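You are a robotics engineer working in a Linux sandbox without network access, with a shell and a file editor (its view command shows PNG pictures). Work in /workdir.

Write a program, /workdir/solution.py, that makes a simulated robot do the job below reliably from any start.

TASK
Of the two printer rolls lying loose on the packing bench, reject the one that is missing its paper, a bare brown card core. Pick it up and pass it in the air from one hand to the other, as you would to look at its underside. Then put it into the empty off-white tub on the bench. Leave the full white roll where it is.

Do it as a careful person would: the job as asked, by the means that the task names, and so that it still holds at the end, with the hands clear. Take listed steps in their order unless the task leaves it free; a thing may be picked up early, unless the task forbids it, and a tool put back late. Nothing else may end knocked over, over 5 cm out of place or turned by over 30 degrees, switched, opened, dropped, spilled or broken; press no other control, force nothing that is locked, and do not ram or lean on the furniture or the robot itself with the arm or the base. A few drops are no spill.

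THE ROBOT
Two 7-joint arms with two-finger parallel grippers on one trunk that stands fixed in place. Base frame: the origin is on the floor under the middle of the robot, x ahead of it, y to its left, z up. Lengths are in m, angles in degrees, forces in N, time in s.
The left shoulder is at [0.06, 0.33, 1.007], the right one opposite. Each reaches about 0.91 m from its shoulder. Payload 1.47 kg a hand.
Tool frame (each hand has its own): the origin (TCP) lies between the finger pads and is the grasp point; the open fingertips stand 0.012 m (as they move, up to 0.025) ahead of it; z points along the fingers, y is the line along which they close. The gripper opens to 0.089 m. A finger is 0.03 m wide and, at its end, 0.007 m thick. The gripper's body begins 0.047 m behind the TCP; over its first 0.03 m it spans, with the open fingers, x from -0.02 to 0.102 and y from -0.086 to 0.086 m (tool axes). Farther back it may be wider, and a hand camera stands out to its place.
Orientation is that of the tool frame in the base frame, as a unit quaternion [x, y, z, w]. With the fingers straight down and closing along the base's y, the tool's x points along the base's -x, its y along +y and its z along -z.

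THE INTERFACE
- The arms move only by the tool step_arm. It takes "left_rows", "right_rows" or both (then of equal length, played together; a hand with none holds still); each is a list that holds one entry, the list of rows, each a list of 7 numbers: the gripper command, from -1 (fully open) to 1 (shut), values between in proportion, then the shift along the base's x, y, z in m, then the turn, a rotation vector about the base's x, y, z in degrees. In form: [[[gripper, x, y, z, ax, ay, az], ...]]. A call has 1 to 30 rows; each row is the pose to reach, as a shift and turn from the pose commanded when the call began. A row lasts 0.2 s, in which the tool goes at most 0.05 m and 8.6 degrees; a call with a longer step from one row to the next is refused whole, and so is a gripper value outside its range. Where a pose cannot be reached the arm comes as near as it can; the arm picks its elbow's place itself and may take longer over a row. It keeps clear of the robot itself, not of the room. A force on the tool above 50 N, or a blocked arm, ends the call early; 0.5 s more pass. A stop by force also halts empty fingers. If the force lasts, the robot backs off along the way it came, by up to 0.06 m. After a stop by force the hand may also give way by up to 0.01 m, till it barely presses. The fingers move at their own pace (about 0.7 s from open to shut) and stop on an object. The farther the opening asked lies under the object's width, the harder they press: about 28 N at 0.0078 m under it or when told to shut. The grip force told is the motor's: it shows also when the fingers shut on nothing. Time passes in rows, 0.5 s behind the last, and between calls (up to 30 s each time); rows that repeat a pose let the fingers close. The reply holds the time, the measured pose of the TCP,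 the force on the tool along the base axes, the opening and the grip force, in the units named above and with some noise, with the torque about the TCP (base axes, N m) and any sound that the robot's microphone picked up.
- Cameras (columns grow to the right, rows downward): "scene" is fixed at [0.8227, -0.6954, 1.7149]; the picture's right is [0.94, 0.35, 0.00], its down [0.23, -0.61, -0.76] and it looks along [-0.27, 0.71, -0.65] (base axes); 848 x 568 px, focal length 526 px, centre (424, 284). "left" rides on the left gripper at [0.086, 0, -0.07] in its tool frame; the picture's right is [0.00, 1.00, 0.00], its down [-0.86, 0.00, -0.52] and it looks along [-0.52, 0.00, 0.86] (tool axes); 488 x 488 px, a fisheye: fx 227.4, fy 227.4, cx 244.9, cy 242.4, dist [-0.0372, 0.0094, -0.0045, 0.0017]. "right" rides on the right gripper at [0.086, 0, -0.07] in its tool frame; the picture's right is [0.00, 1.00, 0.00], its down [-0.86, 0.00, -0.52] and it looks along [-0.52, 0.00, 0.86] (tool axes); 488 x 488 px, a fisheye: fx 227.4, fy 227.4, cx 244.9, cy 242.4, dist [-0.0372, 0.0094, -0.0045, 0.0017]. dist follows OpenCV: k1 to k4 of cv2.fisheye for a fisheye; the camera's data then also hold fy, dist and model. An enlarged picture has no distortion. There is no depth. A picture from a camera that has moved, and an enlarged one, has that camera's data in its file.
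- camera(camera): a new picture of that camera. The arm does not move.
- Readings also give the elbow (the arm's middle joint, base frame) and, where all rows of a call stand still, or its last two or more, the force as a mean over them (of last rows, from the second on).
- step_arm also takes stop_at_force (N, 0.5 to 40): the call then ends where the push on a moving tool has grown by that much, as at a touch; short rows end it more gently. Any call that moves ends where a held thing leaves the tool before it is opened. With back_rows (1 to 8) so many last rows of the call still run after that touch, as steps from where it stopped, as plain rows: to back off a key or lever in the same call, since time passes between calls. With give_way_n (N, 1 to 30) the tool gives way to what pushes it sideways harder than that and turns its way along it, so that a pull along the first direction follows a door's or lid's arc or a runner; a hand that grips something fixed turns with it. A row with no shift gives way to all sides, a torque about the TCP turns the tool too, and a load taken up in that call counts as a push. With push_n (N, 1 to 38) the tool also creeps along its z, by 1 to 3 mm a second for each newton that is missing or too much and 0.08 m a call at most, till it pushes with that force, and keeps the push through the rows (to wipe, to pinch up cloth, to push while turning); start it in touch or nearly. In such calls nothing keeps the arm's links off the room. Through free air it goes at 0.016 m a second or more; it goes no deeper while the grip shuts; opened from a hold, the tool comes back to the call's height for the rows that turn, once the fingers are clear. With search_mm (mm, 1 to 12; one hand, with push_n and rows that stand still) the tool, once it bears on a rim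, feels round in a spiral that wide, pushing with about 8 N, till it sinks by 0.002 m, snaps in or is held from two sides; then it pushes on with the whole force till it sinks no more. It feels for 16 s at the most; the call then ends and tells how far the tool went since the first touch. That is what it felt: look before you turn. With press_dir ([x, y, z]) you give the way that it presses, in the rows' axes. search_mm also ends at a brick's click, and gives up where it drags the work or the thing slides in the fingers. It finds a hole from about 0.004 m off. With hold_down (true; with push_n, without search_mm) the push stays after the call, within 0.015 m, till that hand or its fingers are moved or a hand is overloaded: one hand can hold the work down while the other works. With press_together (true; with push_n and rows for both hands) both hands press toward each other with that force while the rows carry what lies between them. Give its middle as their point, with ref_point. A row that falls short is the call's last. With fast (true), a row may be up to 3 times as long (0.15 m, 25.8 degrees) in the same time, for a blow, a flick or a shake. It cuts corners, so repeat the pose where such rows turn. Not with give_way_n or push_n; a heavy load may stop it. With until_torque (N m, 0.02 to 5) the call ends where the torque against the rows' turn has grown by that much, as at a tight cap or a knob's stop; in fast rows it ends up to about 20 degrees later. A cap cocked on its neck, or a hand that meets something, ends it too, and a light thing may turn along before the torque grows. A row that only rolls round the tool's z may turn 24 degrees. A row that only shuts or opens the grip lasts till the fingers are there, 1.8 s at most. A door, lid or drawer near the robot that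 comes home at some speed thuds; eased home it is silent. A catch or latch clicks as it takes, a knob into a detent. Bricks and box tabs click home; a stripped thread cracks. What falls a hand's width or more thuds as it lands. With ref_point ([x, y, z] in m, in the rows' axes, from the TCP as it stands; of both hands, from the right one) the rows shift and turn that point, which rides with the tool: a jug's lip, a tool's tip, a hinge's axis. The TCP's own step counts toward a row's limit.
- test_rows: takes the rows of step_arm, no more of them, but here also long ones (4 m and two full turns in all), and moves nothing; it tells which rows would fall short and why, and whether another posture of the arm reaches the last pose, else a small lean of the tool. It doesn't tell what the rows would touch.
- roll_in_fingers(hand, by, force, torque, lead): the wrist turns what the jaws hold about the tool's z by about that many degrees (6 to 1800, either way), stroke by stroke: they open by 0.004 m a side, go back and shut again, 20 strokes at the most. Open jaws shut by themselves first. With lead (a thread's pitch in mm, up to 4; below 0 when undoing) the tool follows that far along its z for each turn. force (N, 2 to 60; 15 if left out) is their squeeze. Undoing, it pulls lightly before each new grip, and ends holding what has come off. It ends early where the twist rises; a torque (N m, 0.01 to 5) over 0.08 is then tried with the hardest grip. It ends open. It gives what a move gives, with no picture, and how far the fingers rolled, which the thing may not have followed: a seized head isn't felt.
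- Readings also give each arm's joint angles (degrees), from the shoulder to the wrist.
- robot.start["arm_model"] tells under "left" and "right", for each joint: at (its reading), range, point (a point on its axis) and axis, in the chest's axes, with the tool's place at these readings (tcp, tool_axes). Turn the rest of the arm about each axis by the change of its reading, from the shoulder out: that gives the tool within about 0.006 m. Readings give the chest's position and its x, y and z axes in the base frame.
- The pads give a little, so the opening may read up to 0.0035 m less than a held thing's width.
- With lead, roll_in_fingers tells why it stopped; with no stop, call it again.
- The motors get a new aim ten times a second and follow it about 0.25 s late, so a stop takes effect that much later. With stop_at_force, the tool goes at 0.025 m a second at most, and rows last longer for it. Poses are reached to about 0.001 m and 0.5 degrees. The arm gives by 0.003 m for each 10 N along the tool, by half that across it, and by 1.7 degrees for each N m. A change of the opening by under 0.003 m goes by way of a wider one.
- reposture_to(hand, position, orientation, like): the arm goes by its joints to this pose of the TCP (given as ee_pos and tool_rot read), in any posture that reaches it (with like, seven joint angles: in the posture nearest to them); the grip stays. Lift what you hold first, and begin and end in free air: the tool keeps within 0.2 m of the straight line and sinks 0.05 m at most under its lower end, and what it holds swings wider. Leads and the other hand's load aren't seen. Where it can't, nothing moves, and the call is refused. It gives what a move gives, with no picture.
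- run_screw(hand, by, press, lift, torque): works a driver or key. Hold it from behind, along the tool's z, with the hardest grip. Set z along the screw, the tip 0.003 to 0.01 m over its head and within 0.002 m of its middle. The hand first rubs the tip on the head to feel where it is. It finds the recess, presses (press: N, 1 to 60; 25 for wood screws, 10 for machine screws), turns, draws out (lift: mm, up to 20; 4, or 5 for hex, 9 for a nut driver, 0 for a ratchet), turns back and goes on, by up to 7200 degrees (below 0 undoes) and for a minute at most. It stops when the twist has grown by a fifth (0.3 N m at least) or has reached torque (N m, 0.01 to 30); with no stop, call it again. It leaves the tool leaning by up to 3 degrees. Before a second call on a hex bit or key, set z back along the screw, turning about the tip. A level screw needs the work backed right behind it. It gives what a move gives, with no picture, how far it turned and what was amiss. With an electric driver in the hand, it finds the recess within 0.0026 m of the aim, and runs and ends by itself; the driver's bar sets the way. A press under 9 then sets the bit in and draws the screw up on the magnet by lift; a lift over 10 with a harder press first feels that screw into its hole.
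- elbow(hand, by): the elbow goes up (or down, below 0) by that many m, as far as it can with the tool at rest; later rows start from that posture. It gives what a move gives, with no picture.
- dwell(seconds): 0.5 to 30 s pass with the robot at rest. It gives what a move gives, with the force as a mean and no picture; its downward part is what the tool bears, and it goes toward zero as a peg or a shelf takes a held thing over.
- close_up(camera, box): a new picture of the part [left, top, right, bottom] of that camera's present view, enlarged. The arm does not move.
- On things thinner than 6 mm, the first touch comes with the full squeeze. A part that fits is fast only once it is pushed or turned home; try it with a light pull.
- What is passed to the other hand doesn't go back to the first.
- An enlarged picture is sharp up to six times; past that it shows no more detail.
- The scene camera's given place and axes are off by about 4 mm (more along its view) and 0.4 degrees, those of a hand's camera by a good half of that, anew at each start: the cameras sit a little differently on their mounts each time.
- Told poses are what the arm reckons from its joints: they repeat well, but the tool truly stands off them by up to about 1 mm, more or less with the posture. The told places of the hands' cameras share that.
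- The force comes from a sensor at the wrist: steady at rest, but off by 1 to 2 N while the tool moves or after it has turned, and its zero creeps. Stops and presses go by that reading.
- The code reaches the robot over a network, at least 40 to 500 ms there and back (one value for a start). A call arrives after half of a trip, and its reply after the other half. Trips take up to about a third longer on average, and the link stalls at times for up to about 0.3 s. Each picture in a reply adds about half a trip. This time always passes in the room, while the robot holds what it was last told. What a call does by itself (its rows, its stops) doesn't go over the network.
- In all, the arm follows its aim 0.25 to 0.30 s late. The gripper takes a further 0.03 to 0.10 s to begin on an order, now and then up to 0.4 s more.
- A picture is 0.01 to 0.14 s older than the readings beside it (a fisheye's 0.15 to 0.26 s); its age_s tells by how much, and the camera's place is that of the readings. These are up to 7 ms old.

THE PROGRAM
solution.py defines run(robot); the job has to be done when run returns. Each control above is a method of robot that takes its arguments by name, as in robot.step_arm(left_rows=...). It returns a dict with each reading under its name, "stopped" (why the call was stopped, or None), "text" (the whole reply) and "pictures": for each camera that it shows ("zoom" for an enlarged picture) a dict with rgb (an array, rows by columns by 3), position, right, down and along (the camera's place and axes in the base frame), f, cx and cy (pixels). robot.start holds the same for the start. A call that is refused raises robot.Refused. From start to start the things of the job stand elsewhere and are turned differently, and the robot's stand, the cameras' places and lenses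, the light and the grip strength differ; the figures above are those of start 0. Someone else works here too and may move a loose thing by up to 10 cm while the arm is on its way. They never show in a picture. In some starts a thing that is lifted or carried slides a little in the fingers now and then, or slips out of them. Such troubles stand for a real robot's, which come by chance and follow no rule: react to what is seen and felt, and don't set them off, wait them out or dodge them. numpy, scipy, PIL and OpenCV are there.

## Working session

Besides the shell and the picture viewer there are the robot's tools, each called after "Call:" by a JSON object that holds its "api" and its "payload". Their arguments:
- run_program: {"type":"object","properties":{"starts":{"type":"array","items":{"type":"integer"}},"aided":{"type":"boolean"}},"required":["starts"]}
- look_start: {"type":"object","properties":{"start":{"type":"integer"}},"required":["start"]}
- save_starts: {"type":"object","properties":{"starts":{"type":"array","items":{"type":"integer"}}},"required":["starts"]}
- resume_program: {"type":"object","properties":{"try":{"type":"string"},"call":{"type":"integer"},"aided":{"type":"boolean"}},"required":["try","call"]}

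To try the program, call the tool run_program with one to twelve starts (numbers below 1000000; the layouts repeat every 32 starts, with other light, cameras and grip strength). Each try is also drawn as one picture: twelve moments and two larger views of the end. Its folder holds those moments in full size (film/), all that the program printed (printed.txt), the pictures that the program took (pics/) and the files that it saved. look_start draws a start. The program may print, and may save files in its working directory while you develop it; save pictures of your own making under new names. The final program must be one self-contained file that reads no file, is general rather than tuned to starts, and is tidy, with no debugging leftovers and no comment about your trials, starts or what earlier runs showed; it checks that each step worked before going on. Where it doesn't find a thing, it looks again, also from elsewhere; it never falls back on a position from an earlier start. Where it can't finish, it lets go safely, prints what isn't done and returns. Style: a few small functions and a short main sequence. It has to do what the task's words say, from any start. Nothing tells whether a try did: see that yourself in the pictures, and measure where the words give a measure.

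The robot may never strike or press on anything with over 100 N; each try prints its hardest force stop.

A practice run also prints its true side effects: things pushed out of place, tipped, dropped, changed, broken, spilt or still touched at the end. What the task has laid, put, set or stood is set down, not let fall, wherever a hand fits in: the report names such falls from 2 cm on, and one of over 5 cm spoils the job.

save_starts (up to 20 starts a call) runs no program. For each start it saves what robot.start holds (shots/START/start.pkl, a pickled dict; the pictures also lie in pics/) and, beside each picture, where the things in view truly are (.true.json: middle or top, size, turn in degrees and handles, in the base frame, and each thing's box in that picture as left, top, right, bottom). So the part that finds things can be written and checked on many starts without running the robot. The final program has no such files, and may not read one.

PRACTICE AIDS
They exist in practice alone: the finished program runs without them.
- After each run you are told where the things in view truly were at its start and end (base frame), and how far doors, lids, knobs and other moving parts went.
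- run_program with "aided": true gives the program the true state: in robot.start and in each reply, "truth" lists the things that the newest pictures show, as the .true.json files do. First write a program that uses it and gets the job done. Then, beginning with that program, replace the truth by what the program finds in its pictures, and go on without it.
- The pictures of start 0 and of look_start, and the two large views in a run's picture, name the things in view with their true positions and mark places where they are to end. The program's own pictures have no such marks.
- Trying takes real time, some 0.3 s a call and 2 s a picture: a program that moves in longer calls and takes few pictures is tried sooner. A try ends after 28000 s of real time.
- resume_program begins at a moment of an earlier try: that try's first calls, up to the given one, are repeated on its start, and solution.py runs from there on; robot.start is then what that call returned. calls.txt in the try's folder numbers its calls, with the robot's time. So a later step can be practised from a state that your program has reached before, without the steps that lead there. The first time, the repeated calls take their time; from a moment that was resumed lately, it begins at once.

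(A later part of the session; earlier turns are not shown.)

```bash
cd /workdir && md5sum solution.py src/main.py && wc solution.py && ls && ls -d */ && cat solution.py
```

```text
5587e3d437858e415ca35340f0c42504  solution.py
5587e3d437858e415ca35340f0c42504  src/main.py
  988  5648 45096 solution.py
dev
pics
runs
shots
solution.py
src
start0
dev/
pics/
runs/
shots/
src/
start0/
"""Reject the bare card core: pick it up, pass it from hand to hand, lower it into the tub.

Poses are 4 x 4 matrices in the base frame; a roll's own z is its axis. Units: m and radians.
"""
import itertools

import cv2
import numpy as np
from scipy.ndimage import map_coordinates
from scipy.optimize import least_squares
from scipy.spatial.transform import Rotation

# Sizes of the things and of the bench. Depths count from the bench's front edge.
BENCH_TOP = 0.88
CORE_RADIUS, CORE_LENGTH = 0.0146, 0.104
CORE_ENDS = np.array([[0, 0, -CORE_LENGTH / 2], [0, 0, CORE_LENGTH / 2]])
ROLL_RADIUS, ROLL_LENGTH = 0.04, 0.102
TUB_HALF = np.array([0.0985, 0.0785])
TUB_FLOOR, TUB_RIM, TUB_TAPER, TUB_WALL = BENCH_TOP + 0.004, BENCH_TOP + 0.2, 0.1, 0.003
SCANNER_DEPTH, SCANNER_UNDERSIDE = 0.25, BENCH_TOP + 0.43
MACHINES_DEPTH = 0.38

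# The robot.
SHOULDER = {"left": np.array([0.06, 0.33, 1.007]), "right": np.array([0.06, -0.33, 1.007])}
OTHER = {"left": "right", "right": "left"}
UPPER_ARM, FOREARM, FOREARM_KINK = 0.2977, 0.3511, 0.222
WRIST_BACK, WRIST_SIDE = 0.247, 0.076
FINGERTIP, PALM_EDGE = 0.024, np.array([0.02, 0, -0.0445])
DOWN = np.array([0.0, 0.0, -1.0])

# How the job is done.
GAP_FULL, GAP_APPROACH, GAP_RELEASE = 0.089, 0.046, 0.038
GAP_GRIP = 2 * CORE_RADIUS - 0.0042  # a light squeeze, since card crushes
STANDOFF, END_GRIP = 0.07, 0.026
ROW_SHIFT, ROW_TURN, TOUCH_FORCE = 0.035, np.radians(7.5), 6
LOOK_OUTS = [{"right": -0.2, "left": 0.3}, {"right": -0.35, "left": 0.12}, {"left": 0.45, "right": 0.0}]
ATTEMPTS = 7
RANDOM = np.random.default_rng(0)


class Setback(Exception):
    """A step did not work out."""


# ---------------------------------------------------------------- geometry

def turn(axis, angle):
    """Pose(s) turned about the x, y or z axis (0, 1 or 2)."""
    i, j = (axis + 1) % 3, (axis + 2) % 3
    pose = np.tile(np.eye(4), np.shape(angle) + (1, 1))
    pose[..., i, i] = pose[..., j, j] = np.cos(angle)
    pose[..., j, i], pose[..., i, j] = np.sin(angle), -np.sin(angle)
    return pose


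def shift(x, y, z):
    """Pose(s) shifted without a turn."""
    offset = np.stack(np.broadcast_arrays(x, y, z), -1)
    pose = np.tile(np.eye(4), offset.shape[:-1] + (1, 1))
    pose[..., :3, 3] = offset
    return pose


def transform(pose, points):
    return points @ np.swapaxes(pose[..., :3, :3], -1, -2) + pose[..., None, :3, 3]


def dot(a, b):
    return np.sum(a * b, -1, keepdims=True)


def unit(vector):
    return vector / np.sqrt(dot(vector, vector) + 1e-18)


def across(vector, axis):
    """Direction of the part of a vector that is square to a unit axis."""
    return unit(vector - dot(vector, axis) * axis)


def angle_between(a, b):
    return np.arccos(np.clip(dot(a, b)[..., 0], -1, 1))


def lying(x, y, yaw, radius):
    """Pose of a roll that lies on the bench."""
    return shift(x, y, BENCH_TOP + radius) @ turn(2, yaw) @ turn(1, np.pi / 2)


def core_extent(lean):
    """How far the core reaches from its middle in a direction at this cosine to its axis."""
    return CORE_LENGTH / 2 * abs(lean) + CORE_RADIUS * np.sqrt(abs(1 - lean ** 2))


def lowest(core):
    return core[..., 2, 3] - core_extent(core[..., 2, 2])


def same_way(core, like):
    """The core's pose with its axes pointing the way of another pose of it."""
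    axis = core[:3, 2] * np.copysign(1, core[:3, 2] @ like[:3, 2])
    side = across(like[:3, 0], axis)
    return np.r_[np.c_[side, np.cross(axis, side), axis, core[:3, 3]], core[3:]]


def drift(core, before):
    """How far the core's ends are from where they were."""
    steps = transform(same_way(core, before), CORE_ENDS) - transform(before, CORE_ENDS)
    return np.linalg.norm(steps, axis=1).max()


def apart(a, b):
    """Distance and angle between poses."""
    step = np.linalg.inv(a) @ b
    angle = Rotation.from_matrix(step[..., :3, :3]).magnitude()
    return np.linalg.norm(step[..., :3, 3], axis=-1), angle


def standing_off(pose, share=1):
    """Tool pose(s) drawn back along the fingers."""
    return pose @ shift(0, 0, -STANDOFF * share)


def tub_frame(place):
    """Pose(s) of the middle of the tub's rim, from its x, y and yaw."""
    x, y, yaw = np.transpose(place)
    return shift(x, y, TUB_RIM) @ turn(2, yaw)


def tub_shift(place, other):
    """About how far the tub's rim is apart at two places (x, y, yaw)."""
    x, y, yaw = place - other
    return np.hypot(x, y) + TUB_HALF[1] * abs(np.sin(yaw))


def facing(hand, x, y):
    """Orientation with the fingers down and the hand's camera away from the shoulder."""
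    return turn(2, np.arctan2(y - SHOULDER[hand][1], x - SHOULDER[hand][0])) @ turn(0, np.pi)


def to_pose(hand, coords):
    """Tool pose(s) from x, y, z and the swing, pitch and roll of the wrist."""
    x, y, z, swing, pitch, roll = np.moveaxis(np.asarray(coords, float), -1, 0)
    return shift(x, y, z) @ facing(hand, x, y) @ turn(0, swing) @ turn(1, pitch) @ turn(2, roll)


def to_coords(hand, pose):
    """Inverse of to_pose. Straight lines in these coordinates never wind the wrist up."""
    wrist = facing(hand, *pose[:2, 3]).T @ pose
    return np.r_[pose[:3, 3], Rotation.from_matrix(wrist[:3, :3]).as_euler("XYZ")]


def arc(hand, start, goal, bulge, shares):
    """Tool poses at these shares of the way from start to goal, bowed out by the bulge(s)."""
    first, last = to_coords(hand, start), to_coords(hand, goal)
    return to_pose(hand, [first + share * (last - first + 4 * (1 - share) * bulge) for share in shares])


def search(cost, low, high, size, rounds):
    """Differential evolution within bounds; cost rates many rows at once. Gives row and cost."""
    rows = RANDOM.uniform(low, high, (size, len(low)))
    costs = cost(rows)
    for _ in range(rounds):
        good = rows[RANDOM.choice(np.argsort(costs)[:size // 5], size)]
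        step = good - rows + RANDOM.permutation(rows) - RANDOM.permutation(rows)
        step *= RANDOM.uniform(0.3, 0.9, (size, 1)) * (RANDOM.random(rows.shape) < 0.9)
        trials = np.clip(rows + step, low, high)
        trial_costs = cost(trials)
        better = trial_costs <= costs
        rows[better], costs[better] = trials[better], trial_costs[better]
    return rows[costs.argmin()], costs.min()


# ---------------------------------------------------------------- seeing

class View:
    """A picture with its camera model, as log brightness and a mask of what is card brown."""

    def __init__(self, picture, tool=None, mount=None):
        self.eye, self.palm = np.asarray(picture["position"]), None
        if tool is not None:
            self.eye = transform(tool, mount)[0]
            self.palm = tool[:3, :3] @ unit(np.cross(PALM_EDGE - mount, (0, 1, 0)))
        self.axes = np.array([picture["right"], picture["down"], picture["along"]])
        self.centre = np.array([picture["cx"], picture["cy"]]) - 0.5
        self.focal = np.array([picture["f"], picture.get("fy", picture["f"])])
        self.angles = np.linspace(0, 1.55, 1000)
        self.radii = np.tan(self.angles)
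        if picture.get("model") == "fisheye":
            self.radii = self.angles * np.polyval([*picture["dist"][::-1], 1], self.angles ** 2)
        rgb = np.log(cv2.GaussianBlur(picture["rgb"].astype(np.float32), (0, 0), 0.8) + 3)
        self.light = rgb.mean(2)
        colour = -np.diff(rgb)
        colour -= np.median(colour[self.light >= np.percentile(self.light, 70)], 0)
        red, yellow = colour[..., 0], colour[..., 1]
        self.brown = (red - 0.15 * yellow > 0.055) & (yellow > 0.4 * red)

    def project(self, points):
        local = (points - self.eye) @ self.axes.T
        angle = np.arctan2(np.hypot(local[..., 0], local[..., 1]), local[..., 2])
        radius = np.interp(angle, self.angles, self.radii)[..., None]
        return self.centre + self.focal * radius * unit(local[..., :2])

    def rays(self, pixels):
        flat = (pixels - self.centre) / self.focal
        angle = np.interp(np.sqrt(dot(flat, flat)), self.radii, self.angles)
        return np.c_[unit(flat) * np.sin(angle), np.cos(angle)] @ self.axes

    def light_at(self, points):
        """Log brightness where the points appear; NaN outside the picture."""
        pixels = np.moveaxis(self.project(points), -1, 0)[::-1]
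        return map_coordinates(self.light, pixels, order=1, cval=np.nan)


def level_grid(near, far, height, step=0.005):
    """Points of a level plane across the bench, as an array over x and y."""
    x, y = np.meshgrid(np.arange(near, far, step), np.arange(-0.7, 0.75, step), indexing="ij")
    return np.stack([x, y, np.full_like(x, height)], -1)


def outlines(mask):
    """Pixel outlines of the patches in a mask, specks left out."""
    mask = cv2.morphologyEx(mask.astype(np.uint8), cv2.MORPH_OPEN, np.ones((3, 3), np.uint8))
    contours, _ = cv2.findContours(mask, cv2.RETR_EXTERNAL, cv2.CHAIN_APPROX_NONE)
    return [contour[:, 0] for contour in contours if cv2.contourArea(contour) > 50]


def tangent_planes(view, outline):
    """Planes that graze an outline, as rows of the outward normal and the camera's place."""
    rays = view.rays(outline)
    middle = unit(rays.mean(0))
    side = unit(np.cross(middle, view.axes[1]))
    angles = np.linspace(0, 2 * np.pi, 48, endpoint=False)[:, None]
    outward = np.cos(angles) * side + np.sin(angles) * np.cross(middle, side)
    extent = outward @ (rays / dot(rays, middle)).T + 0.5 / view.focal[0]
    normals = unit(outward - extent.max(1, keepdims=True) * middle)
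    if view.palm is not None:  # where the gripper's body cuts the outline off, it tells nothing
        normals = normals[rays[extent.argmax(1)] @ view.palm < -0.025]
    return np.c_[normals, np.broadcast_to(view.eye, normals.shape)]


def fit_core(planes, pose_of, guesses, pull=0):
    """The pose_of(numbers) at which the core best touches the planes, and its mean misfit.

    `pull` draws the numbers toward zero. The dark bore may be missing from an outline.
    """
    def overhang(numbers, bore_weight):
        axis, middle = pose_of(numbers)[:3, 2:].T
        lean, sight = planes[:, :3] @ axis, middle - planes[:, 3:]
        over = dot(planes[:, :3], sight)[:, 0] + core_extent(lean)
        dark_bore = (np.sign(lean) * (sight @ axis) < -CORE_LENGTH / 2) & (abs(lean) > 0.08)
        return np.where(dark_bore & (over > 0), bore_weight * over, over)

    fits = [least_squares(lambda numbers: np.r_[overhang(numbers, 0.1), numbers * pull],
                          guess, loss="soft_l1", f_scale=0.001, x_scale="jac") for guess in guesses]
    best = min(fits, key=lambda fit: fit.cost).x
    return pose_of(best), abs(overhang(best, 1)).mean()


def fits_on_bench(view, outline):
    """Poses and misfits of a core with this outline that lies or stands on the bench."""
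    planes, ray = tangent_planes(view, outline), view.rays(outline).mean(0)
    if len(planes) < 40 or cv2.contourArea(outline) < 0.5 * cv2.contourArea(cv2.convexHull(outline)):
        return []
    x, y, _ = view.eye + ray * (BENCH_TOP + CORE_RADIUS - view.eye[2]) / min(ray[2], -0.1)
    upright, misfit = fit_core(planes, lambda n: shift(*n, BENCH_TOP + CORE_LENGTH / 2), [(x, y)])
    flat = fit_core(planes, lambda n: lying(*n, CORE_RADIUS), [(x, y, yaw) for yaw in (0, 1, 2)])
    return [(upright, 1.5 * misfit), flat]


def find_core(view, edge):
    """Pose of the brown patch that has the core's size and is on the bench, or None."""
    fits = [(pose, misfit) for outline in outlines(view.brown)
            for pose, misfit in fits_on_bench(view, outline)
            if misfit < 0.004 and 0 < pose[0, 3] - edge < 0.45 and abs(pose[1, 3]) < 0.7]
    return min(fits, key=lambda fit: fit[1])[0] if fits else None


def find_held_core(views, tool, load):
    """The core's pose in the tool frame, where it may have slid from `load`; None if unseen."""
    planes = np.empty((0, 6))
    spine = transform(tool @ load, np.linspace(*CORE_ENDS, 25))
    for view in views:
        pixels = view.project(spine).tolist()
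        parts = [outline for outline in outlines(view.brown)
                 if any(cv2.pointPolygonTest(outline, pixel, True) > -8 for pixel in pixels)]
        if parts:
            planes = np.r_[planes, tangent_planes(view, np.concatenate(parts))]
    if len(planes) < 20:
        return None
    pose, misfit = fit_core(planes, lambda n: tool @ shift(n[0], 0, n[1]) @ turn(1, n[2]) @ load,
                            [(0, 0, angle) for angle in (-0.3, 0, 0.3)], pull=(1.5, 1.5, 0.06))
    return np.linalg.inv(tool) @ pose if misfit < 0.006 else None


def core_is_in_tub(view, tub):
    """Whether a view from above shows something brown inside the tub's rim."""
    rim = view.project(transform(tub_frame(tub), rectangle(TUB_HALF - 0.005)[0].reshape(-1, 3)))
    opening = cv2.fillConvexPoly(np.zeros(view.light.shape), cv2.convexHull(rim.astype(np.int32)), 1)
    return cv2.blur(view.brown * opening, (21, 21)).max() > 0.25


def find_bench_edge(views):
    """The x at which the dark floor gives way to the light bench top, or None."""
    grid = level_grid(0.4, 0.85, BENCH_TOP)
    light = np.array([view.light_at(grid) for view in views])
    rise = np.tanh(np.nan_to_num(light[:, 3:] - light[:, :-3]) / 0.2).mean((0, 2))
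    return grid[rise.argmax():, 0, 0][:4].mean() if rise.max() > 0.2 else None


def peaks(values):
    """Indices of the five highest peaks of a map."""
    tops = np.where(values == cv2.dilate(values, np.ones((7, 7))), values, -np.inf)
    return np.unravel_index(np.argsort(-tops, axis=None)[:5], values.shape)


def rectangle(half):
    """Points along the four sides of a level rectangle, and the sides' outward normals."""
    normals = np.array([[1.0, 0, 0], [0, 1, 0], [-1, 0, 0], [0, -1, 0]])[:, None]
    along = np.linspace(-0.85, 0.85, 18)[:, None] * np.roll(normals, 1, 0)
    return (normals + along) * [*half, 0], normals


def refine(score, view, guesses, span):
    """The numbers within a span of any of the guesses that score best in the view, and that score."""
    fits = [search(lambda rows: -score(view, rows), guess - span, guess + span, 45, 25)
            for guess in guesses]
    best, cost = min(fits, key=lambda fit: fit[1])
    return best, -cost


def all_round(sides):
    """One score from those of four sides; it is high only if every side shows."""
    return np.sqrt(np.maximum(sides, 0)).mean(-1) ** 2


def ridge(middle, *flanks):
    """Up to 1, how far a line is brighter than both its flanks."""
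    rises = np.tanh(np.nan_to_num(middle - np.array(flanks)) / 0.2)
    return np.maximum(rises, 0.3 * rises).mean(0)


def tub_score(view, rows):
    """From 0 to 1, how clearly the view shows a tub's thin rim for each row of x, y, yaw and scale."""
    points, normals = rectangle(TUB_HALF)
    frames, points = tub_frame(rows[:, :3])[:, None], rows[:, 3, None, None, None] * points
< truncated lines 364-660 >
...rn to_pose("right", entry), to_pose("right", release)


def plan_peek(bench, mount, offset):
    """A pose of the empty right hand with its camera over the tub, `offset` beyond its middle."""
    def rate(rows):
        poses = to_pose("right", rows)
        arm = Posture("right", poses, GAP_FULL)
        miss = transform(poses, mount[None])[:, 0] - (bench.tub[0] + offset, bench.tub[1], TUB_RIM + 0.17)
        cost = 3000 * (miss ** 2).sum(1) + 5 * (rows[:, 4] - 0.5) ** 2 + arm.awkwardness
        return arm.strain + lack(arm.clearance(bench), 0.015), cost

    return to_pose("right", plan(rate, *over_tub(bench, TUB_RIM, TUB_RIM + 0.16), "view into the tub"))


def plan_set_down(bench, hand, load):
    """A pose in which the held core rests on a free part of the bench."""
    def pose_of(rows):
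        poses = to_pose(hand, np.insert(rows, 2, 0, -1))
        return shift(0, 0, BENCH_TOP - lowest(poses @ load)) @ poses

    def rate(rows):
        arm, middle = approach(hand, pose_of(rows)), (pose_of(rows) @ load)[:, :3, 3]
        faults = ((arm.strain + lack(arm.clearance(bench), 0.02) + lack(arm.height, 0.002)).max(0)
                  + lack(bench.clearance(middle[:, None], 0), 0.07) + lack(middle[:, 0] - bench.edge, 0.08))
        return faults, arm.awkwardness[0]

    return pose_of(plan(rate, (bench.edge, -0.4, -0.7, -0.3, -2), (bench.edge + 0.2, 0.4, 0.7, 1.2, 2),
                        "place on the bench"))


def plan_route(bench, hand, start, goal, gap, load, other):
    """The bulge that keeps the way to the goal clear of things and gives the tub a wide berth."""
    leeway = np.array([0.15, 0.15, 0.2, 0.7, 0.7, 0.7])

    def rate(bulges):
        arm = Posture(hand, arc(hand, start, goal, bulges, np.linspace(0, 1, 19)), gap, load)
        room = np.min([arm.clearance(bench), arm.height, arm.distance_to(other) - 0.015], 0)
        berth = corner(bench.from_tub_wall(arm.points) - 0.1, arm.points[..., 2] - TUB_RIM) - arm.radii
        wanted = min(room[[0, -1]].min(), 0.03)  # the way need not be easier than its two ends
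        faults = lack(arm.strain[[0, -1]].max(), arm.strain) / 2 + lack(room, min(wanted, 0.008))
        tightness = (600 * lack(room, wanted) + 100 * lack(berth.min(-1), 0.01)).sum(0)
        return faults.max(0), tightness * apart(start, goal)[0] + 10 * ((bulges / leeway) ** 2).sum(1)

    faults, cost = rate(np.zeros((1, 6)))
    if faults[0] < 0.001 and cost[0] < 2:
        return 0
    return plan(rate, -leeway, leeway, f"route for the {hand} hand", 30, 25)


# ---------------------------------------------------------------- moving

def eased_path(hand, start, goal, bulge):
    """One tool pose per row from start to goal, setting out and arriving gently."""
    for count in itertools.count(3):
        poses = arc(hand, start, goal, bulge, (1 - np.cos(np.linspace(0, np.pi, count))) / 2)
        distances, angles = apart(poses[:-1], poses[1:])
        if distances.max() < ROW_SHIFT and angles.max() < ROW_TURN:
            return poses[1:]


class Arms:
    """Both arms with their newest readings. Only the carrier hand may take the core from the bench."""

    def __init__(self, robot):
        self.robot, self.readings = robot, robot.start
        self.gap = dict.fromkeys(OTHER, GAP_FULL)
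        self.mount = {hand: camera_mount(robot.start["pictures"][hand], self.pose(hand)) for hand in OTHER}
        self.carrier, self.load = "left", None

    def pose(self, hand):
        pose = shift(*self.readings[f"{hand}_ee_pos"])
        pose[:3, :3] = Rotation.from_quat(self.readings[f"{hand}_tool_rot"]).as_matrix()
        return pose

    def load_of(self, hand):
        return self.load if hand == self.carrier else None

    def note_load(self, load):
        """Keeps the core's pose in the carrier's tool frame, with z toward its free end."""
        outward = load[:3, 2] @ (load[:3, 3] - (0, 0, FINGERTIP / 2))
        self.load = load if outward > 0 else load @ turn(0, np.pi)

    def look(self, camera):
        picture = self.robot.camera(camera=camera)["pictures"][camera]
        return View(picture, self.pose(camera), self.mount[camera]) if camera in OTHER else View(picture)

    def feels_core(self, hand):
        return (abs(self.readings[f"{hand}_finger_gap"] - 2 * CORE_RADIUS) < 0.0035
                and self.readings[f"{hand}_finger_force"] > 2)

    def play(self, hand, poses, **options):
        now = self.pose(hand)
        grip = np.full(len(poses), 1 - 2 * self.gap[hand] / GAP_FULL)
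        turns = Rotation.from_matrix(poses[:, :3, :3] @ now[:3, :3].T).as_rotvec(degrees=True)
        rows = np.c_[grip, poses[:, :3, 3] - now[:3, 3], turns].tolist()
        self.readings = self.robot.step_arm(**{f"{hand}_rows": [rows]}, **options)
        if self.load is not None and not self.feels_core(self.carrier):
            self.load = None
            raise Setback(f"the core has slipped out of the {self.carrier} hand")

    def set_gap(self, hand, gap):
        if gap != self.gap[hand]:
            self.gap[hand] = gap
            self.play(hand, np.array([self.pose(hand)] * 3))

    def grip(self, hand, core):
        self.set_gap(hand, GAP_GRIP)
        if not self.feels_core(hand):
            self.set_gap(hand, GAP_APPROACH)
            raise Setback(f"the {hand} hand did not get hold of the core")
        self.carrier = hand
        self.note_load(np.linalg.inv(self.pose(hand)) @ core)

    def let_go(self):
        self.load = None
        self.set_gap(self.carrier, GAP_RELEASE)

    def move(self, hand, goal, bulge=0, within=0.005, **options):
        poses = eased_path(hand, self.pose(hand), goal, bulge)
        for part in np.array_split(poses, (len(poses) + 29) // 30):
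            self.play(hand, part, **options)
            if self.readings["stopped"]:
                break
        distance, angle = apart(self.pose(hand), goal)
        if distance > within or angle > 10 * within:
            raise Setback(f"the {hand} hand stopped short ({self.readings['stopped'] or 'out of reach'})")

    def feel_toward(self, hand, goal, within=0.005):
        self.move(hand, goal, within=within, stop_at_force=TOUCH_FORCE)

    def travel(self, bench, hand, goal):
        idle = OTHER[hand]
        other = Posture(idle, self.pose(idle), self.gap[idle], self.load_of(idle))
        if any(np.greater(apart(self.pose(hand), goal), (0.002, 0.015))):
            self.move(hand, goal, plan_route(bench, hand, self.pose(hand), goal,
                                             self.gap[hand], self.load_of(hand), other))


# ---------------------------------------------------------------- the job

def first_found(results):
    return next((result for result in results if result is not None), None)


def find_bench(arms):
    """The bench's front edge, from the first pictures or else with the hand cameras turned to it."""
    edge = find_bench_edge([View(picture) for picture in arms.robot.start["pictures"].values()])
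    if edge is None:
        for hand in OTHER:
            arms.move(hand, to_pose(hand, (*arms.pose(hand)[:3, 3], 0, 0.4, 0)))
        edge = find_bench_edge([arms.look(camera) for camera in ("left", "right", "scene")])
    if edge is None:
        raise Setback("the bench is not to be seen")
    return edge


def look_out(bench, hand, look_outs):
    """The hand's pose at its y of the look-outs: high up before the bench, the camera turned to it."""
    return to_pose(hand, (bench.edge - 0.1, look_outs[hand], TUB_RIM + 0.14, 0, 0.8, 0))


def withdraw(arms, bench, hand, look_outs=LOOK_OUTS[0]):
    """Takes an empty hand to its look-out and opens it."""
    arms.travel(bench, hand, look_out(bench, hand, look_outs))
    arms.set_gap(hand, GAP_FULL)


def survey(arms, bench):
    """Finds the tub, the full roll and the core, from other look-outs if need be. Gives the core."""
    bench.edge = bench.edge or find_bench(arms)
    for look_outs in LOOK_OUTS:
        for hand in look_outs:
            withdraw(arms, bench, hand, look_outs)
        left, right, scene = (arms.look(camera) for camera in ("left", "right", "scene"))
        bench.tub = first_found([find_tub(bench, scene, right), bench.tub])
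        bench.roll = first_found([find_roll(left, bench.edge), bench.roll])
        core = first_found(find_core(view, bench.edge) for view in (left, right, scene))
        things = {"tub": bench.tub, "full roll": bench.roll, "core": core}
        missing = [name for name, thing in things.items() if thing is None]
        if not missing:
            return core
    raise Setback(f"not to be seen on the bench: {', '.join(missing)}")


def core_has_slid(arms, views, tolerance):
    """Whether the core is seen to sit differently in the hand; if so, its new pose is kept."""
    load = find_held_core(views, arms.pose(arms.carrier), arms.load)
    slid = load is not None and drift(load, arms.load) > tolerance
    if slid:
        arms.note_load(load)
    return slid


def tub_has_moved(bench, tub, tolerance):
    """Whether the tub is seen at another place than before; if so, that place is kept."""
    moved = tub is not None and tub_shift(tub, bench.tub) > tolerance
    if moved:
        bench.tub = tub
    return moved


def pick_up(arms, bench, core):
    """Goes over the core, follows it if it has been moved, grips it and lifts it."""
    hand = arms.carrier
    arms.set_gap(hand, GAP_APPROACH)
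    for _ in range(3):
        expected, grip = core, plan_pick(bench, hand, core)
        arms.travel(bench, hand, standing_off(grip))
        core = find_core(arms.look(hand), bench.edge)
        if core is None:
            raise Setback("the core is no longer where it was seen")
        if drift(core, expected) < 0.006:
            break
    else:
        raise Setback("the core does not stay in one place")
    core = same_way(core, expected)
    grip = core @ np.linalg.inv(expected) @ grip
    try:
        arms.feel_toward(hand, grip)
        arms.grip(hand, core)
    finally:
        arms.move(hand, standing_off(grip))


def line_up(arms, bench):
    """Holds the core out and brings the right hand before its free end. Gives the core and that grip."""
    offer = None
    for _ in range(4):
        offer, grip = plan_hand_over(bench, arms.load, like=offer)
        arms.travel(bench, "left", offer)
        core = arms.pose("left") @ arms.load
        arms.travel(bench, "right", standing_off(core @ grip))
        moved = tub_has_moved(bench, find_tub(bench, arms.look("scene")), 0.015)
        if not core_has_slid(arms, [arms.look("left"), arms.look("right")], 0.006) and not moved:
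            return core, core @ grip
    raise Setback("the core does not stay in one place")


def hand_over(arms, bench):
    """Passes the core in the air from the left hand to the right one, which takes it by its end."""
    withdraw(arms, bench, "right")
    tub_has_moved(bench, find_tub(bench, arms.look("scene")), 0.015)
    core_has_slid(arms, [arms.look("left")], 0.015)
    arms.set_gap("right", GAP_APPROACH)
    core, grip = line_up(arms, bench)
    retreats = {"left": standing_off(arms.pose("left")), "right": standing_off(grip)}
    try:
        arms.feel_toward("right", grip)
        arms.grip("right", core)
        arms.set_gap("left", GAP_APPROACH)
    finally:
        free = OTHER[arms.carrier]
        arms.move(free, retreats[free])
        withdraw(arms, bench, free)


def look_for_tub(arms, bench):
    """The tub's place, seen from where the right hand is or else from one of its look-outs."""
    for pose in [arms.pose("right")] + [look_out(bench, "right", look_outs) for look_outs in LOOK_OUTS]:
        arms.travel(bench, "right", pose)
        tub = find_tub(bench, arms.look("scene"), arms.look("right"))
        if tub is not None:
            return tub
    raise Setback("the tub is not to be seen")


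def put_in_tub(arms, bench):
    """Lowers the core till it stands on the tub's floor or the hand can go no deeper, and lets go."""
    tub_has_moved(bench, find_tub(bench, arms.look("scene")), 0.015)
    for tolerance in (0.004, 0.006, 0.008, 0.01):
        entry, release = plan_lowering(bench, arms.load)
        arms.travel(bench, "right", entry)
        moved = tub_has_moved(bench, look_for_tub(arms, bench), tolerance)
        if not core_has_slid(arms, [arms.look("right")], 0.012) and not moved:
            break
    else:
        raise Setback("the tub or the core does not stay in one place")
    set_down(arms, bench, entry, release)
    if not see_core_in_tub(arms, bench):
        raise Setback("the core is not to be seen in the tub")


def set_down(arms, bench, above, release):
    """Goes down from above till the release pose or a touch just before it, lets go and comes back."""
    arms.travel(bench, arms.carrier, above)
    try:
        arms.feel_toward(arms.carrier, release, within=0.035)
        arms.let_go()
    finally:
        arms.move(arms.carrier, above)


def see_core_in_tub(arms, bench):
    for offset in (-0.03, 0.03):
        arms.travel(bench, "right", plan_peek(bench, arms.mount["right"], offset))
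        arms.set_gap("right", GAP_FULL)
        view = arms.look("right")
        tub = find_tub(bench, arms.look("scene"), view)
        bench.tub = first_found([tub, bench.tub])
        if tub is not None and core_is_in_tub(view, tub):
            return True
    return False


def reject_core(arms, bench):
    """Does those steps of the job that are still open."""
    if arms.load is None and not (arms.carrier == "right" and see_core_in_tub(arms, bench)):
        pick_up(arms, bench, survey(arms, bench))
    if arms.carrier == "left":
        hand_over(arms, bench)
    if arms.load is not None:
        put_in_tub(arms, bench)


def finish(arms, bench):
    """Sets a core that is still held down on the bench, and takes the hands clear."""
    if arms.load is not None:
        release = plan_set_down(bench, arms.carrier, arms.load)
        set_down(arms, bench, standing_off(release), release)
    if bench.edge is not None:
        for hand in LOOK_OUTS[0]:
            withdraw(arms, bench, hand)


def succeeds(step, arms, bench):
    """Tries a step, and tries it again from wherever a setback has left things."""
    for _ in range(ATTEMPTS):
        try:
            step(arms, bench)
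            return True
        except (Setback, arms.robot.Refused) as trouble:
            print(f"Setback: {trouble}.")
    return False


def run(robot):
    arms, bench = Arms(robot), Bench()
    if succeeds(reject_core, arms, bench):
        print("Done: the core was passed from hand to hand and is in the tub.")
    elif arms.carrier == "left":
        print("Not done: the core was neither passed to the other hand nor put into the tub.")
    else:
        print("Not done: the core was passed to the other hand but is not seen in the tub.")
    if not succeeds(finish, arms, bench):
        print("Not done: the hands are not clear.")
```

```bash
cd /workdir && sed -n 355,665p solution.py; ls runs | tail -30
```

```text
    x, y, _ = np.moveaxis(grid[pad:-pad, pad:-pad], -1, 0)
    light, yaws, scores = view.light_at(grid), np.radians(np.arange(0, 180, 2)), []
    points, normals = rectangle(TUB_HALF / step)
    for yaw in yaws:
        sides, flanks = (np.rint(transform(turn(2, yaw), part)[..., :2]).astype(int)
                         for part in (points, 2 * normals[:2, 0]))
        ridges = [ridge(light, np.roll(light, way, (0, 1)), np.roll(light, -way, (0, 1))) for way in flanks]
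        scores.append(backing(x, y, yaw) + all_round(np.dstack([
            sum(ridges[k % 2][pad + i:i - pad, pad + j:j - pad] for i, j in side) / len(side)
            for k, side in enumerate(sides)])))
    best = peaks(np.max(scores, 0))
    return np.c_[x[best], y[best], yaws[np.argmax(scores, 0)[best]], np.ones_like(x[best])]


def fit_tub(view, edge, hint=(0, 0, 0), trust=0):
    """The tub's likeliest place (x, y, yaw) and its score, which is raised by `trust` near the hint."""
    def backing(x, y, yaw):
        return trust * (np.hypot(x - hint[0], y - hint[1]) < 0.045) * (abs(np.sin(yaw - hint[2])) < 0.09)

    row, score = refine(lambda view, rows: tub_score(view, rows) + backing(*rows.T[:3]),
                        view, likely_tubs(view, edge, backing), (0.008, 0.008, 0.05, 0.04))
    return row[:3], score


def find_tub(bench, scene, near=None):
    """The tub's place (x, y, yaw), or None.

    A near view is more exact and tells how far the scene camera is off. Once that is known,
    the scene camera outweighs a near view that shows little of the rim.
    """
    rough, score = fit_tub(scene, bench.edge)
    place = rough + bench.scene_offset
    if near is not None:
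        fine, fine_score = fit_tub(near, bench.edge, place, trust=max(score - 0.25, 0))
        if fine_score > score + 0.1 or not bench.scene_offset.any():
            place, score = fine, fine_score
            if score > 0.6 and tub_shift(fine, rough) < 0.045:
                bench.scene_offset = fine - rough
    return place if score > 0.43 else None


def roll_score(view, places):
    """From 0 to 1, how clearly both ends and sides of a white roll show at each of the places."""
    poses = lying(*places.T, ROLL_RADIUS)
    middle, axis = poses[:, None, :3, 3], poses[:, None, :3, 2]
    front = across(view.eye - middle, axis)
    points, normals = (part.reshape(-1, 3, 1) for part in np.broadcast_arrays(*rectangle((1, 1))))
    angle = points[:, 1] * np.arccos(ROLL_RADIUS / dot(view.eye - middle, front))
    radial = np.cos(angle) * front + np.sin(angle) * np.cross(axis, front)
    border = middle + ROLL_RADIUS * radial + points[:, 0] * axis * ROLL_LENGTH / 2
    outward = 0.005 * (normals[:, 0] * axis + abs(normals[:, 1]) * radial)
    rise = np.nan_to_num(view.light_at(border - outward) - view.light_at(border + outward))
    return all_round(np.tanh(rise / 0.2).reshape(len(places), 4, -1).mean(2))


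def find_roll(view, edge):
    """Place (x, y, yaw) of the full white roll, sought at bright spots under the camera, or None."""
    grid = level_grid(edge, edge + MACHINES_DEPTH, BENCH_TOP + 1.7 * ROLL_RADIUS)
    grid = grid[:, abs(grid[0, :, 1] - view.eye[1]) < 0.35]
    light = view.light_at(grid)
    light = np.fmax(light, np.nanmedian(light))
    glow = cv2.GaussianBlur(cv2.morphologyEx(light, cv2.MORPH_TOPHAT, np.ones((27, 27))), (0, 0), 4)
    place, score = refine(roll_score, view, grid[peaks(glow)] * (1, 1, 0), (0.025, 0.025, 1.7))
    return place if score > 0.45 else None


def camera_mount(picture, tool):
    """Where a hand's camera truly sits in the tool frame, judged by the outline of the open hand."""
    half, tip = GAP_FULL / 2 + 0.0005, 0.012
    edges = [((-0.015, half, -0.022), (-0.015, half, 0.008), (0, -1, 0)),
             ((-0.011, half, tip), (0.011, half, tip), (0, -1, 0)),
             ((0.015, half + 0.006, 0.002), (0.015, half + 0.006, 0.009), (0, 1, 0)),
             (PALM_EDGE, PALM_EDGE + (0, 0.038, 0), (0, 0, -1))]
    points = np.concatenate([np.linspace(start, end, 12) for start, end, _ in edges])
    to_light = 0.0007 * np.repeat([direction for _, _, direction in edges], 12, 0)
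    points, to_light = (np.r_[part, part * [1, -1, 1]] for part in (points, to_light))
    view = View(picture)

    def dullness(offsets):
        dark, light = (view.light_at(transform(tool, points + step - offsets[:, None]))
                       for step in (-to_light, to_light))
        return np.tanh((dark - light) / 0.4).mean(1)

    offset, cost = search(dullness, [-0.01] * 3, [0.01] * 3, 200, 30)
    return (view.eye - tool[:3, 3]) @ tool[:3, :3] + (offset if cost < -0.2 else 0)


# ---------------------------------------------------------------- planning

def lack(value, wanted):
    """By how much a value falls short of what is wanted."""
    return np.maximum(wanted - value, 0)


def corner(a, b):
    """Signed distance to a solid, from those to two of its faces that meet squarely."""
    return np.sqrt(np.maximum(a, 0) ** 2 + np.maximum(b, 0) ** 2) + np.minimum(np.maximum(a, b), 0)


class Bench:
    """What is known of the bench: its front edge and the places (x, y, yaw) of tub and full roll."""

    def __init__(self):
        self.edge = self.tub = self.roll = None
        self.scene_offset = np.zeros(3)

    def from_tub_wall(self, points):
        """Level distance from the tub's wall: positive outside the tub, negative inside."""
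        if self.tub is None:
            return np.inf
        local = abs(transform(np.linalg.inv(tub_frame(self.tub)), points))
        return (corner(local[..., 0] - TUB_HALF[0], local[..., 1] - TUB_HALF[1])
                + TUB_TAPER * lack(points[..., 2], TUB_RIM))

    def clearance(self, points, radii, in_tub=False):
        """Least distance of each set of balls from the tub, the roll, the scanner and the machines."""
        depth, height = points[..., 0] - self.edge, points[..., 2]
        wall = self.from_tub_wall(points) * (-1 if in_tub else 1) - TUB_WALL / 2
        fixtures = np.minimum(corner(SCANNER_DEPTH - depth, SCANNER_UNDERSIDE - height),
                              MACHINES_DEPTH - depth)
        distance = np.minimum(corner(wall, height - TUB_RIM), fixtures - 0.015)
        if self.roll is not None:
            local = abs(transform(np.linalg.inv(lying(*self.roll, ROLL_RADIUS)), points))
            distance = np.minimum(distance, corner(corner(local[..., 0], local[..., 1]) - ROLL_RADIUS,
                                                   local[..., 2] - ROLL_LENGTH / 2))
        return (distance - radii).min(-1)


def hand_points(gap):
    """Points on the hand's outline. Each part runs between two sections (x, x, half y, z)."""
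    pad, knuckle = gap / 2, 0.056 + 0.35 * gap
    parts = [((-0.014, 0.014, pad + 0.007, FINGERTIP), (-0.016, 0.016, pad + 0.019, -0.022), 4),
             ((-0.01, 0.01, pad / 2 + knuckle / 2 + 0.012, -0.034), (-0.007, 0.007, knuckle, -0.048), 2),
             ((-0.022, 0.022, 0.052, -0.046), (-0.038, 0.038, 0.04, -0.15), 11),  # body
             ((-0.058, -0.03, 0.018, -0.083), (-0.058, -0.03, 0.018, -0.124), 4),  # block
             ((0.074, 0.11, 0.014, -0.062), (0.074, 0.11, 0.014, -0.098), 3)]  # camera
    return np.array([(x, y, z) for first, last, count in parts
                     for *sides, half, z in np.linspace(first, last, count)
                     for x in sides for y in (-half, half)])


class Posture:
    """An arm with its elbow up, at each of many tool poses: how it strains and the room it takes."""

    def __init__(self, hand, poses, gap, load=None):
        fingers = poses[..., :3, 2]
        flange = poses[..., :3, 3] - WRIST_BACK * fingers - SHOULDER[hand]
        forearm = unit(flange)
        for _ in range(3):
            offset = across(forearm, fingers)
            wrist = flange - WRIST_SIDE * offset
            span = np.sqrt(dot(wrist, wrist))
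            droop = FOREARM_KINK + np.arccos(np.clip(
                (span ** 2 + FOREARM ** 2 - UPPER_ARM ** 2) / (2 * span * FOREARM), -1, 1))
            forearm = np.cos(droop) * unit(wrist) + np.sin(droop) * across(DOWN, unit(wrist))
        twist = angle_between(across(fingers, forearm), across(DOWN, forearm))
        bend, roll = angle_between(forearm, fingers), angle_between(poses[..., :3, 0], offset)
        self.slack = UPPER_ARM + FOREARM - span[..., 0]
        self.strain = lack(self.slack, 0.007) + 0.1 * (lack(bend, 0.4) + lack(1.7, twist) + lack(2.4, roll))
        self.awkwardness = twist ** 2 + roll ** 2 + 10 * lack(bend, 0.8) ** 2 + 100 * lack(self.slack, 0.02)

        wrist_balls = [(0, 0, -0.18, 0.055), (0, 0, -0.25, 0.06)]
        balls = np.r_[np.pad(hand_points(gap), ((0, 0), (0, 1))), wrist_balls]
        if load is not None:
            spine = transform(load, np.linspace((0, 0, -0.044), (0, 0, 0.044), 6))
            balls = np.r_[balls, np.c_[spine, [CORE_RADIUS + 0.002] * 6]]
        arm = SHOULDER[hand] + np.stack([wrist, wrist - 0.12 * forearm], -2)
        self.points = np.concatenate([transform(poses, balls[:, :3]), arm], -2)
        self.radii = np.r_[balls[:, 3], 0.09, 0.09]
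        self.height = (self.points[..., 2] - self.radii).min(-1) - BENCH_TOP

    def clearance(self, bench, in_tub=False):
        return bench.clearance(self.points, self.radii, in_tub)

    def distance_to(self, other):
        """Least distance from the other arm, the fingers (the first points) apart."""
        mine, theirs = (arm.points[..., 16:, :].astype(np.float32) for arm in (self, other))
        squares = (dot(mine, mine) + np.swapaxes(dot(theirs, theirs), -1, -2)
                   - 2 * mine @ np.swapaxes(theirs, -1, -2))
        return ((np.sqrt(abs(squares)) - other.radii[16:]).min(-1) - self.radii[16:]).min(-1)


def grip_pose(core, around, slant, offset, depth):
    """Tool pose(s) that hold the core `offset` behind its middle and `depth` ahead of the TCP.

    `slant` is the angle between the fingers and the core's axis, `around` the turn about that axis.
    """
    return core @ turn(2, around) @ shift(0, 0, -offset) @ turn(1, slant) @ shift(0, 0, -depth)


def approach(hand, poses):
    """The arm's postures at the grip poses, half way to them and standing off."""
    return Posture(hand, np.array([standing_off(poses, share) for share in (0, 0.5, 1)]), GAP_APPROACH)


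def plan(rate, low, high, what, size=100, rounds=60):
    """The best numbers within bounds. rate gives faults (m), which must vanish, and a cost."""
    def total(rows):
        faults, cost = rate(rows)
        return 5000 * faults + cost

    best, _ = search(total, low, high, size, rounds)
    if rate(best[None])[0][0] > 0.003:
        raise Setback(f"found no clear and reachable {what}")
    return best


def plan_pick(bench, hand, core):
    """A grip on one half of the core. The left hand holds it crosswise, the right more lengthwise."""
    best_slant, best_offset = (1.5, 0.022) if hand == "left" else (0.5, 0.032)

    def pose_of(end, *grip):
        return grip_pose(core @ turn(0, np.pi * (end > 0)), *grip)

    def rate(rows):
        _, _, slant, offset, depth = rows.T
        poses = pose_of(*rows.T)
        arm = approach(hand, poses)
        room = arm.clearance(bench).min(0)
        bite = (FINGERTIP - depth) * np.sin(slant) + 0.012 * abs(np.cos(slant))
        faults = arm.strain.max(0) + lack(room, 0.007) + lack(arm.height[0], 0.002) + lack(bite, 0.004)
        cost = (400 * lack(room, 0.02) + 1000 * lack(bite, 0.012) + 20 * poses[:, 2, 1] ** 2
                + 4 * (slant - best_slant) ** 2 + 10000 * (offset - best_offset) ** 2
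                + 100 * depth + 0.5 * arm.awkwardness[0])
        return faults, cost

    return pose_of(*plan(rate, (-1, -4, 0, 0.01, 0.008), (1, 4, 2.2, 0.035, 0.02), "grip on the core", 300))


def plan_hand_over(bench, load, like=None):
    """Pose of the left hand, low over free bench, and the right hand's grip in the core's frame.

    With `like`, the left hand stays close to that pose.
    """
    def grip_of(around, slant):
        offset, depth = CORE_LENGTH / 2 - END_GRIP / 2, FINGERTIP - END_GRIP / 2
        return grip_pose(turn(0, np.pi), around, slant, offset, depth)

    def rate(rows):
        poses = to_pose("left", rows[:, :6])
        core = poses @ load
        giver, taker = approach("left", poses), approach("right", core @ grip_of(*rows.T[6:]))
        faults = lack(giver.distance_to(taker).min(0), 0.035)
        for arm in (giver, taker):
            faults += (arm.strain + lack(arm.slack, 0.015) + lack(arm.height, 0.04)
                       + lack(arm.clearance(bench), 0.03)).max(0)
        middle = core[:, :3, 3]
        cost = (150 * lack(middle[:, 0] - bench.edge, 0.14) + 30 * (middle[:, 2] - BENCH_TOP)
                + 1200 * lack(bench.from_tub_wall(middle), 0.15) ** 2
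                + 500 * lack(lowest(core) - BENCH_TOP, 0.08) + 20 * (rows[:, 7] - 0.5) ** 2
                + 0.4 * (giver.awkwardness[0] + taker.awkwardness[0]))
        return faults, cost

    low = bench.edge - 0.1, -0.1, BENCH_TOP + 0.08, -1.5, -0.4, -2.4
    high = bench.edge + 0.2, 0.35, BENCH_TOP + 0.35, 1.5, 1.2, 2.4
    if like is not None:
        low, high = to_coords("left", like) + np.outer((-1, 1), (0.01, 0.01, 0.01, 0.12, 0.12, 0.12))
    best = plan(rate, (*low, -4, 0), (*high, 4, 0.6), "hand-over", 120, 100)
    return to_pose("left", best[:6]), grip_of(*best[6:])


def over_tub(bench, low, high):
    """Bounds on the right hand's coordinates round the tub, between two heights."""
    x, y, _ = bench.tub
    return (x - 0.14, y - 0.12, low, -0.7, -0.3, -2), (x + 0.08, y + 0.12, high, 0.7, 1.2, 2)


def plan_lowering(bench, load):
    """Poses of the right hand just over the tub and as deep in it as the hand fits and reaches."""
    def rate_release(rows):
        poses = to_pose("right", rows)
        arm, core = Posture("right", poses, GAP_RELEASE, load), poses @ load
        room = arm.clearance(bench, in_tub=True)
        cost = (300 * abs(lowest(core) - TUB_FLOOR - 0.001) + 400 * lack(room, 0.014)
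                + 10 * (1 - core[:, 2, 2] ** 2) + 0.3 * arm.awkwardness)
        inside = -bench.from_tub_wall(core[:, :3, 3])
        return arm.strain + lack(room, 0.008) + lack(inside, 0.025), cost

    def rate_entry(rows):
        arm = Posture("right", to_pose("right", np.linspace(rows, release, 10)), GAP_RELEASE, load)
        room = arm.clearance(bench, in_tub=True)
        faults = ((arm.strain + lack(room, 0.007)).max(0)
                  + lack(arm.height[0] + BENCH_TOP, TUB_RIM + 0.025))
        return faults, 60 * lack(room, 0.025).sum(0) + 0.3 * arm.awkwardness[0] + 10 * rows[:, 2]

    release = plan(rate_release, *over_tub(bench, TUB_FLOOR + 0.03, TUB_RIM + 0.05),
                   "place in the tub", 250, 100)
    entry = plan(rate_entry, *over_tub(bench, TUB_RIM, TUB_RIM + 0.16), "way into the tub", 60)
    return to_pose("right", entry), to_pose("right", release)


def plan_peek(bench, mount, offset):
    """A pose of the empty right hand with its camera over the tub, `offset` beyond its middle."""
    def rate(rows):
        poses = to_pose("right", rows)
        arm = Posture("right", poses, GAP_FULL)
        miss = transform(poses, mount[None])[:, 0] - (bench.tub[0] + offset, bench.tub[1], TUB_RIM + 0.17)
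        cost = 3000 * (miss ** 2).sum(1) + 5 * (rows[:, 4] - 0.5) ** 2 + arm.awkwardness
        return arm.strain + lack(arm.clearance(bench), 0.015), cost

    return to_pose("right", plan(rate, *over_tub(bench, TUB_RIM, TUB_RIM + 0.16), "view into the tub"))


def plan_set_down(bench, hand, load):
    """A pose in which the held core rests on a free part of the bench."""
    def pose_of(rows):
        poses = to_pose(hand, np.insert(rows, 2, 0, -1))
        return shift(0, 0, BENCH_TOP - lowest(poses @ load)) @ poses

    def rate(rows):
        arm, middle = approach(hand, pose_of(rows)), (pose_of(rows) @ load)[:, :3, 3]
020_start70012
020_start70013
020_start70014
020_start70015
021_start24
021_start3011
021_start5001
021_start5003
021_start70008
021_start70010
021_start70013
021_start70014
022_start11
022_start24
022_start26
022_start29
022_start5
022_start7
023_start128000
023_start128001
023_start128002
023_start128003
023_start128004
023_start128005
023_start128006
023_start128007
023_start128008
023_start128009
023_start128010
023_start128011
```

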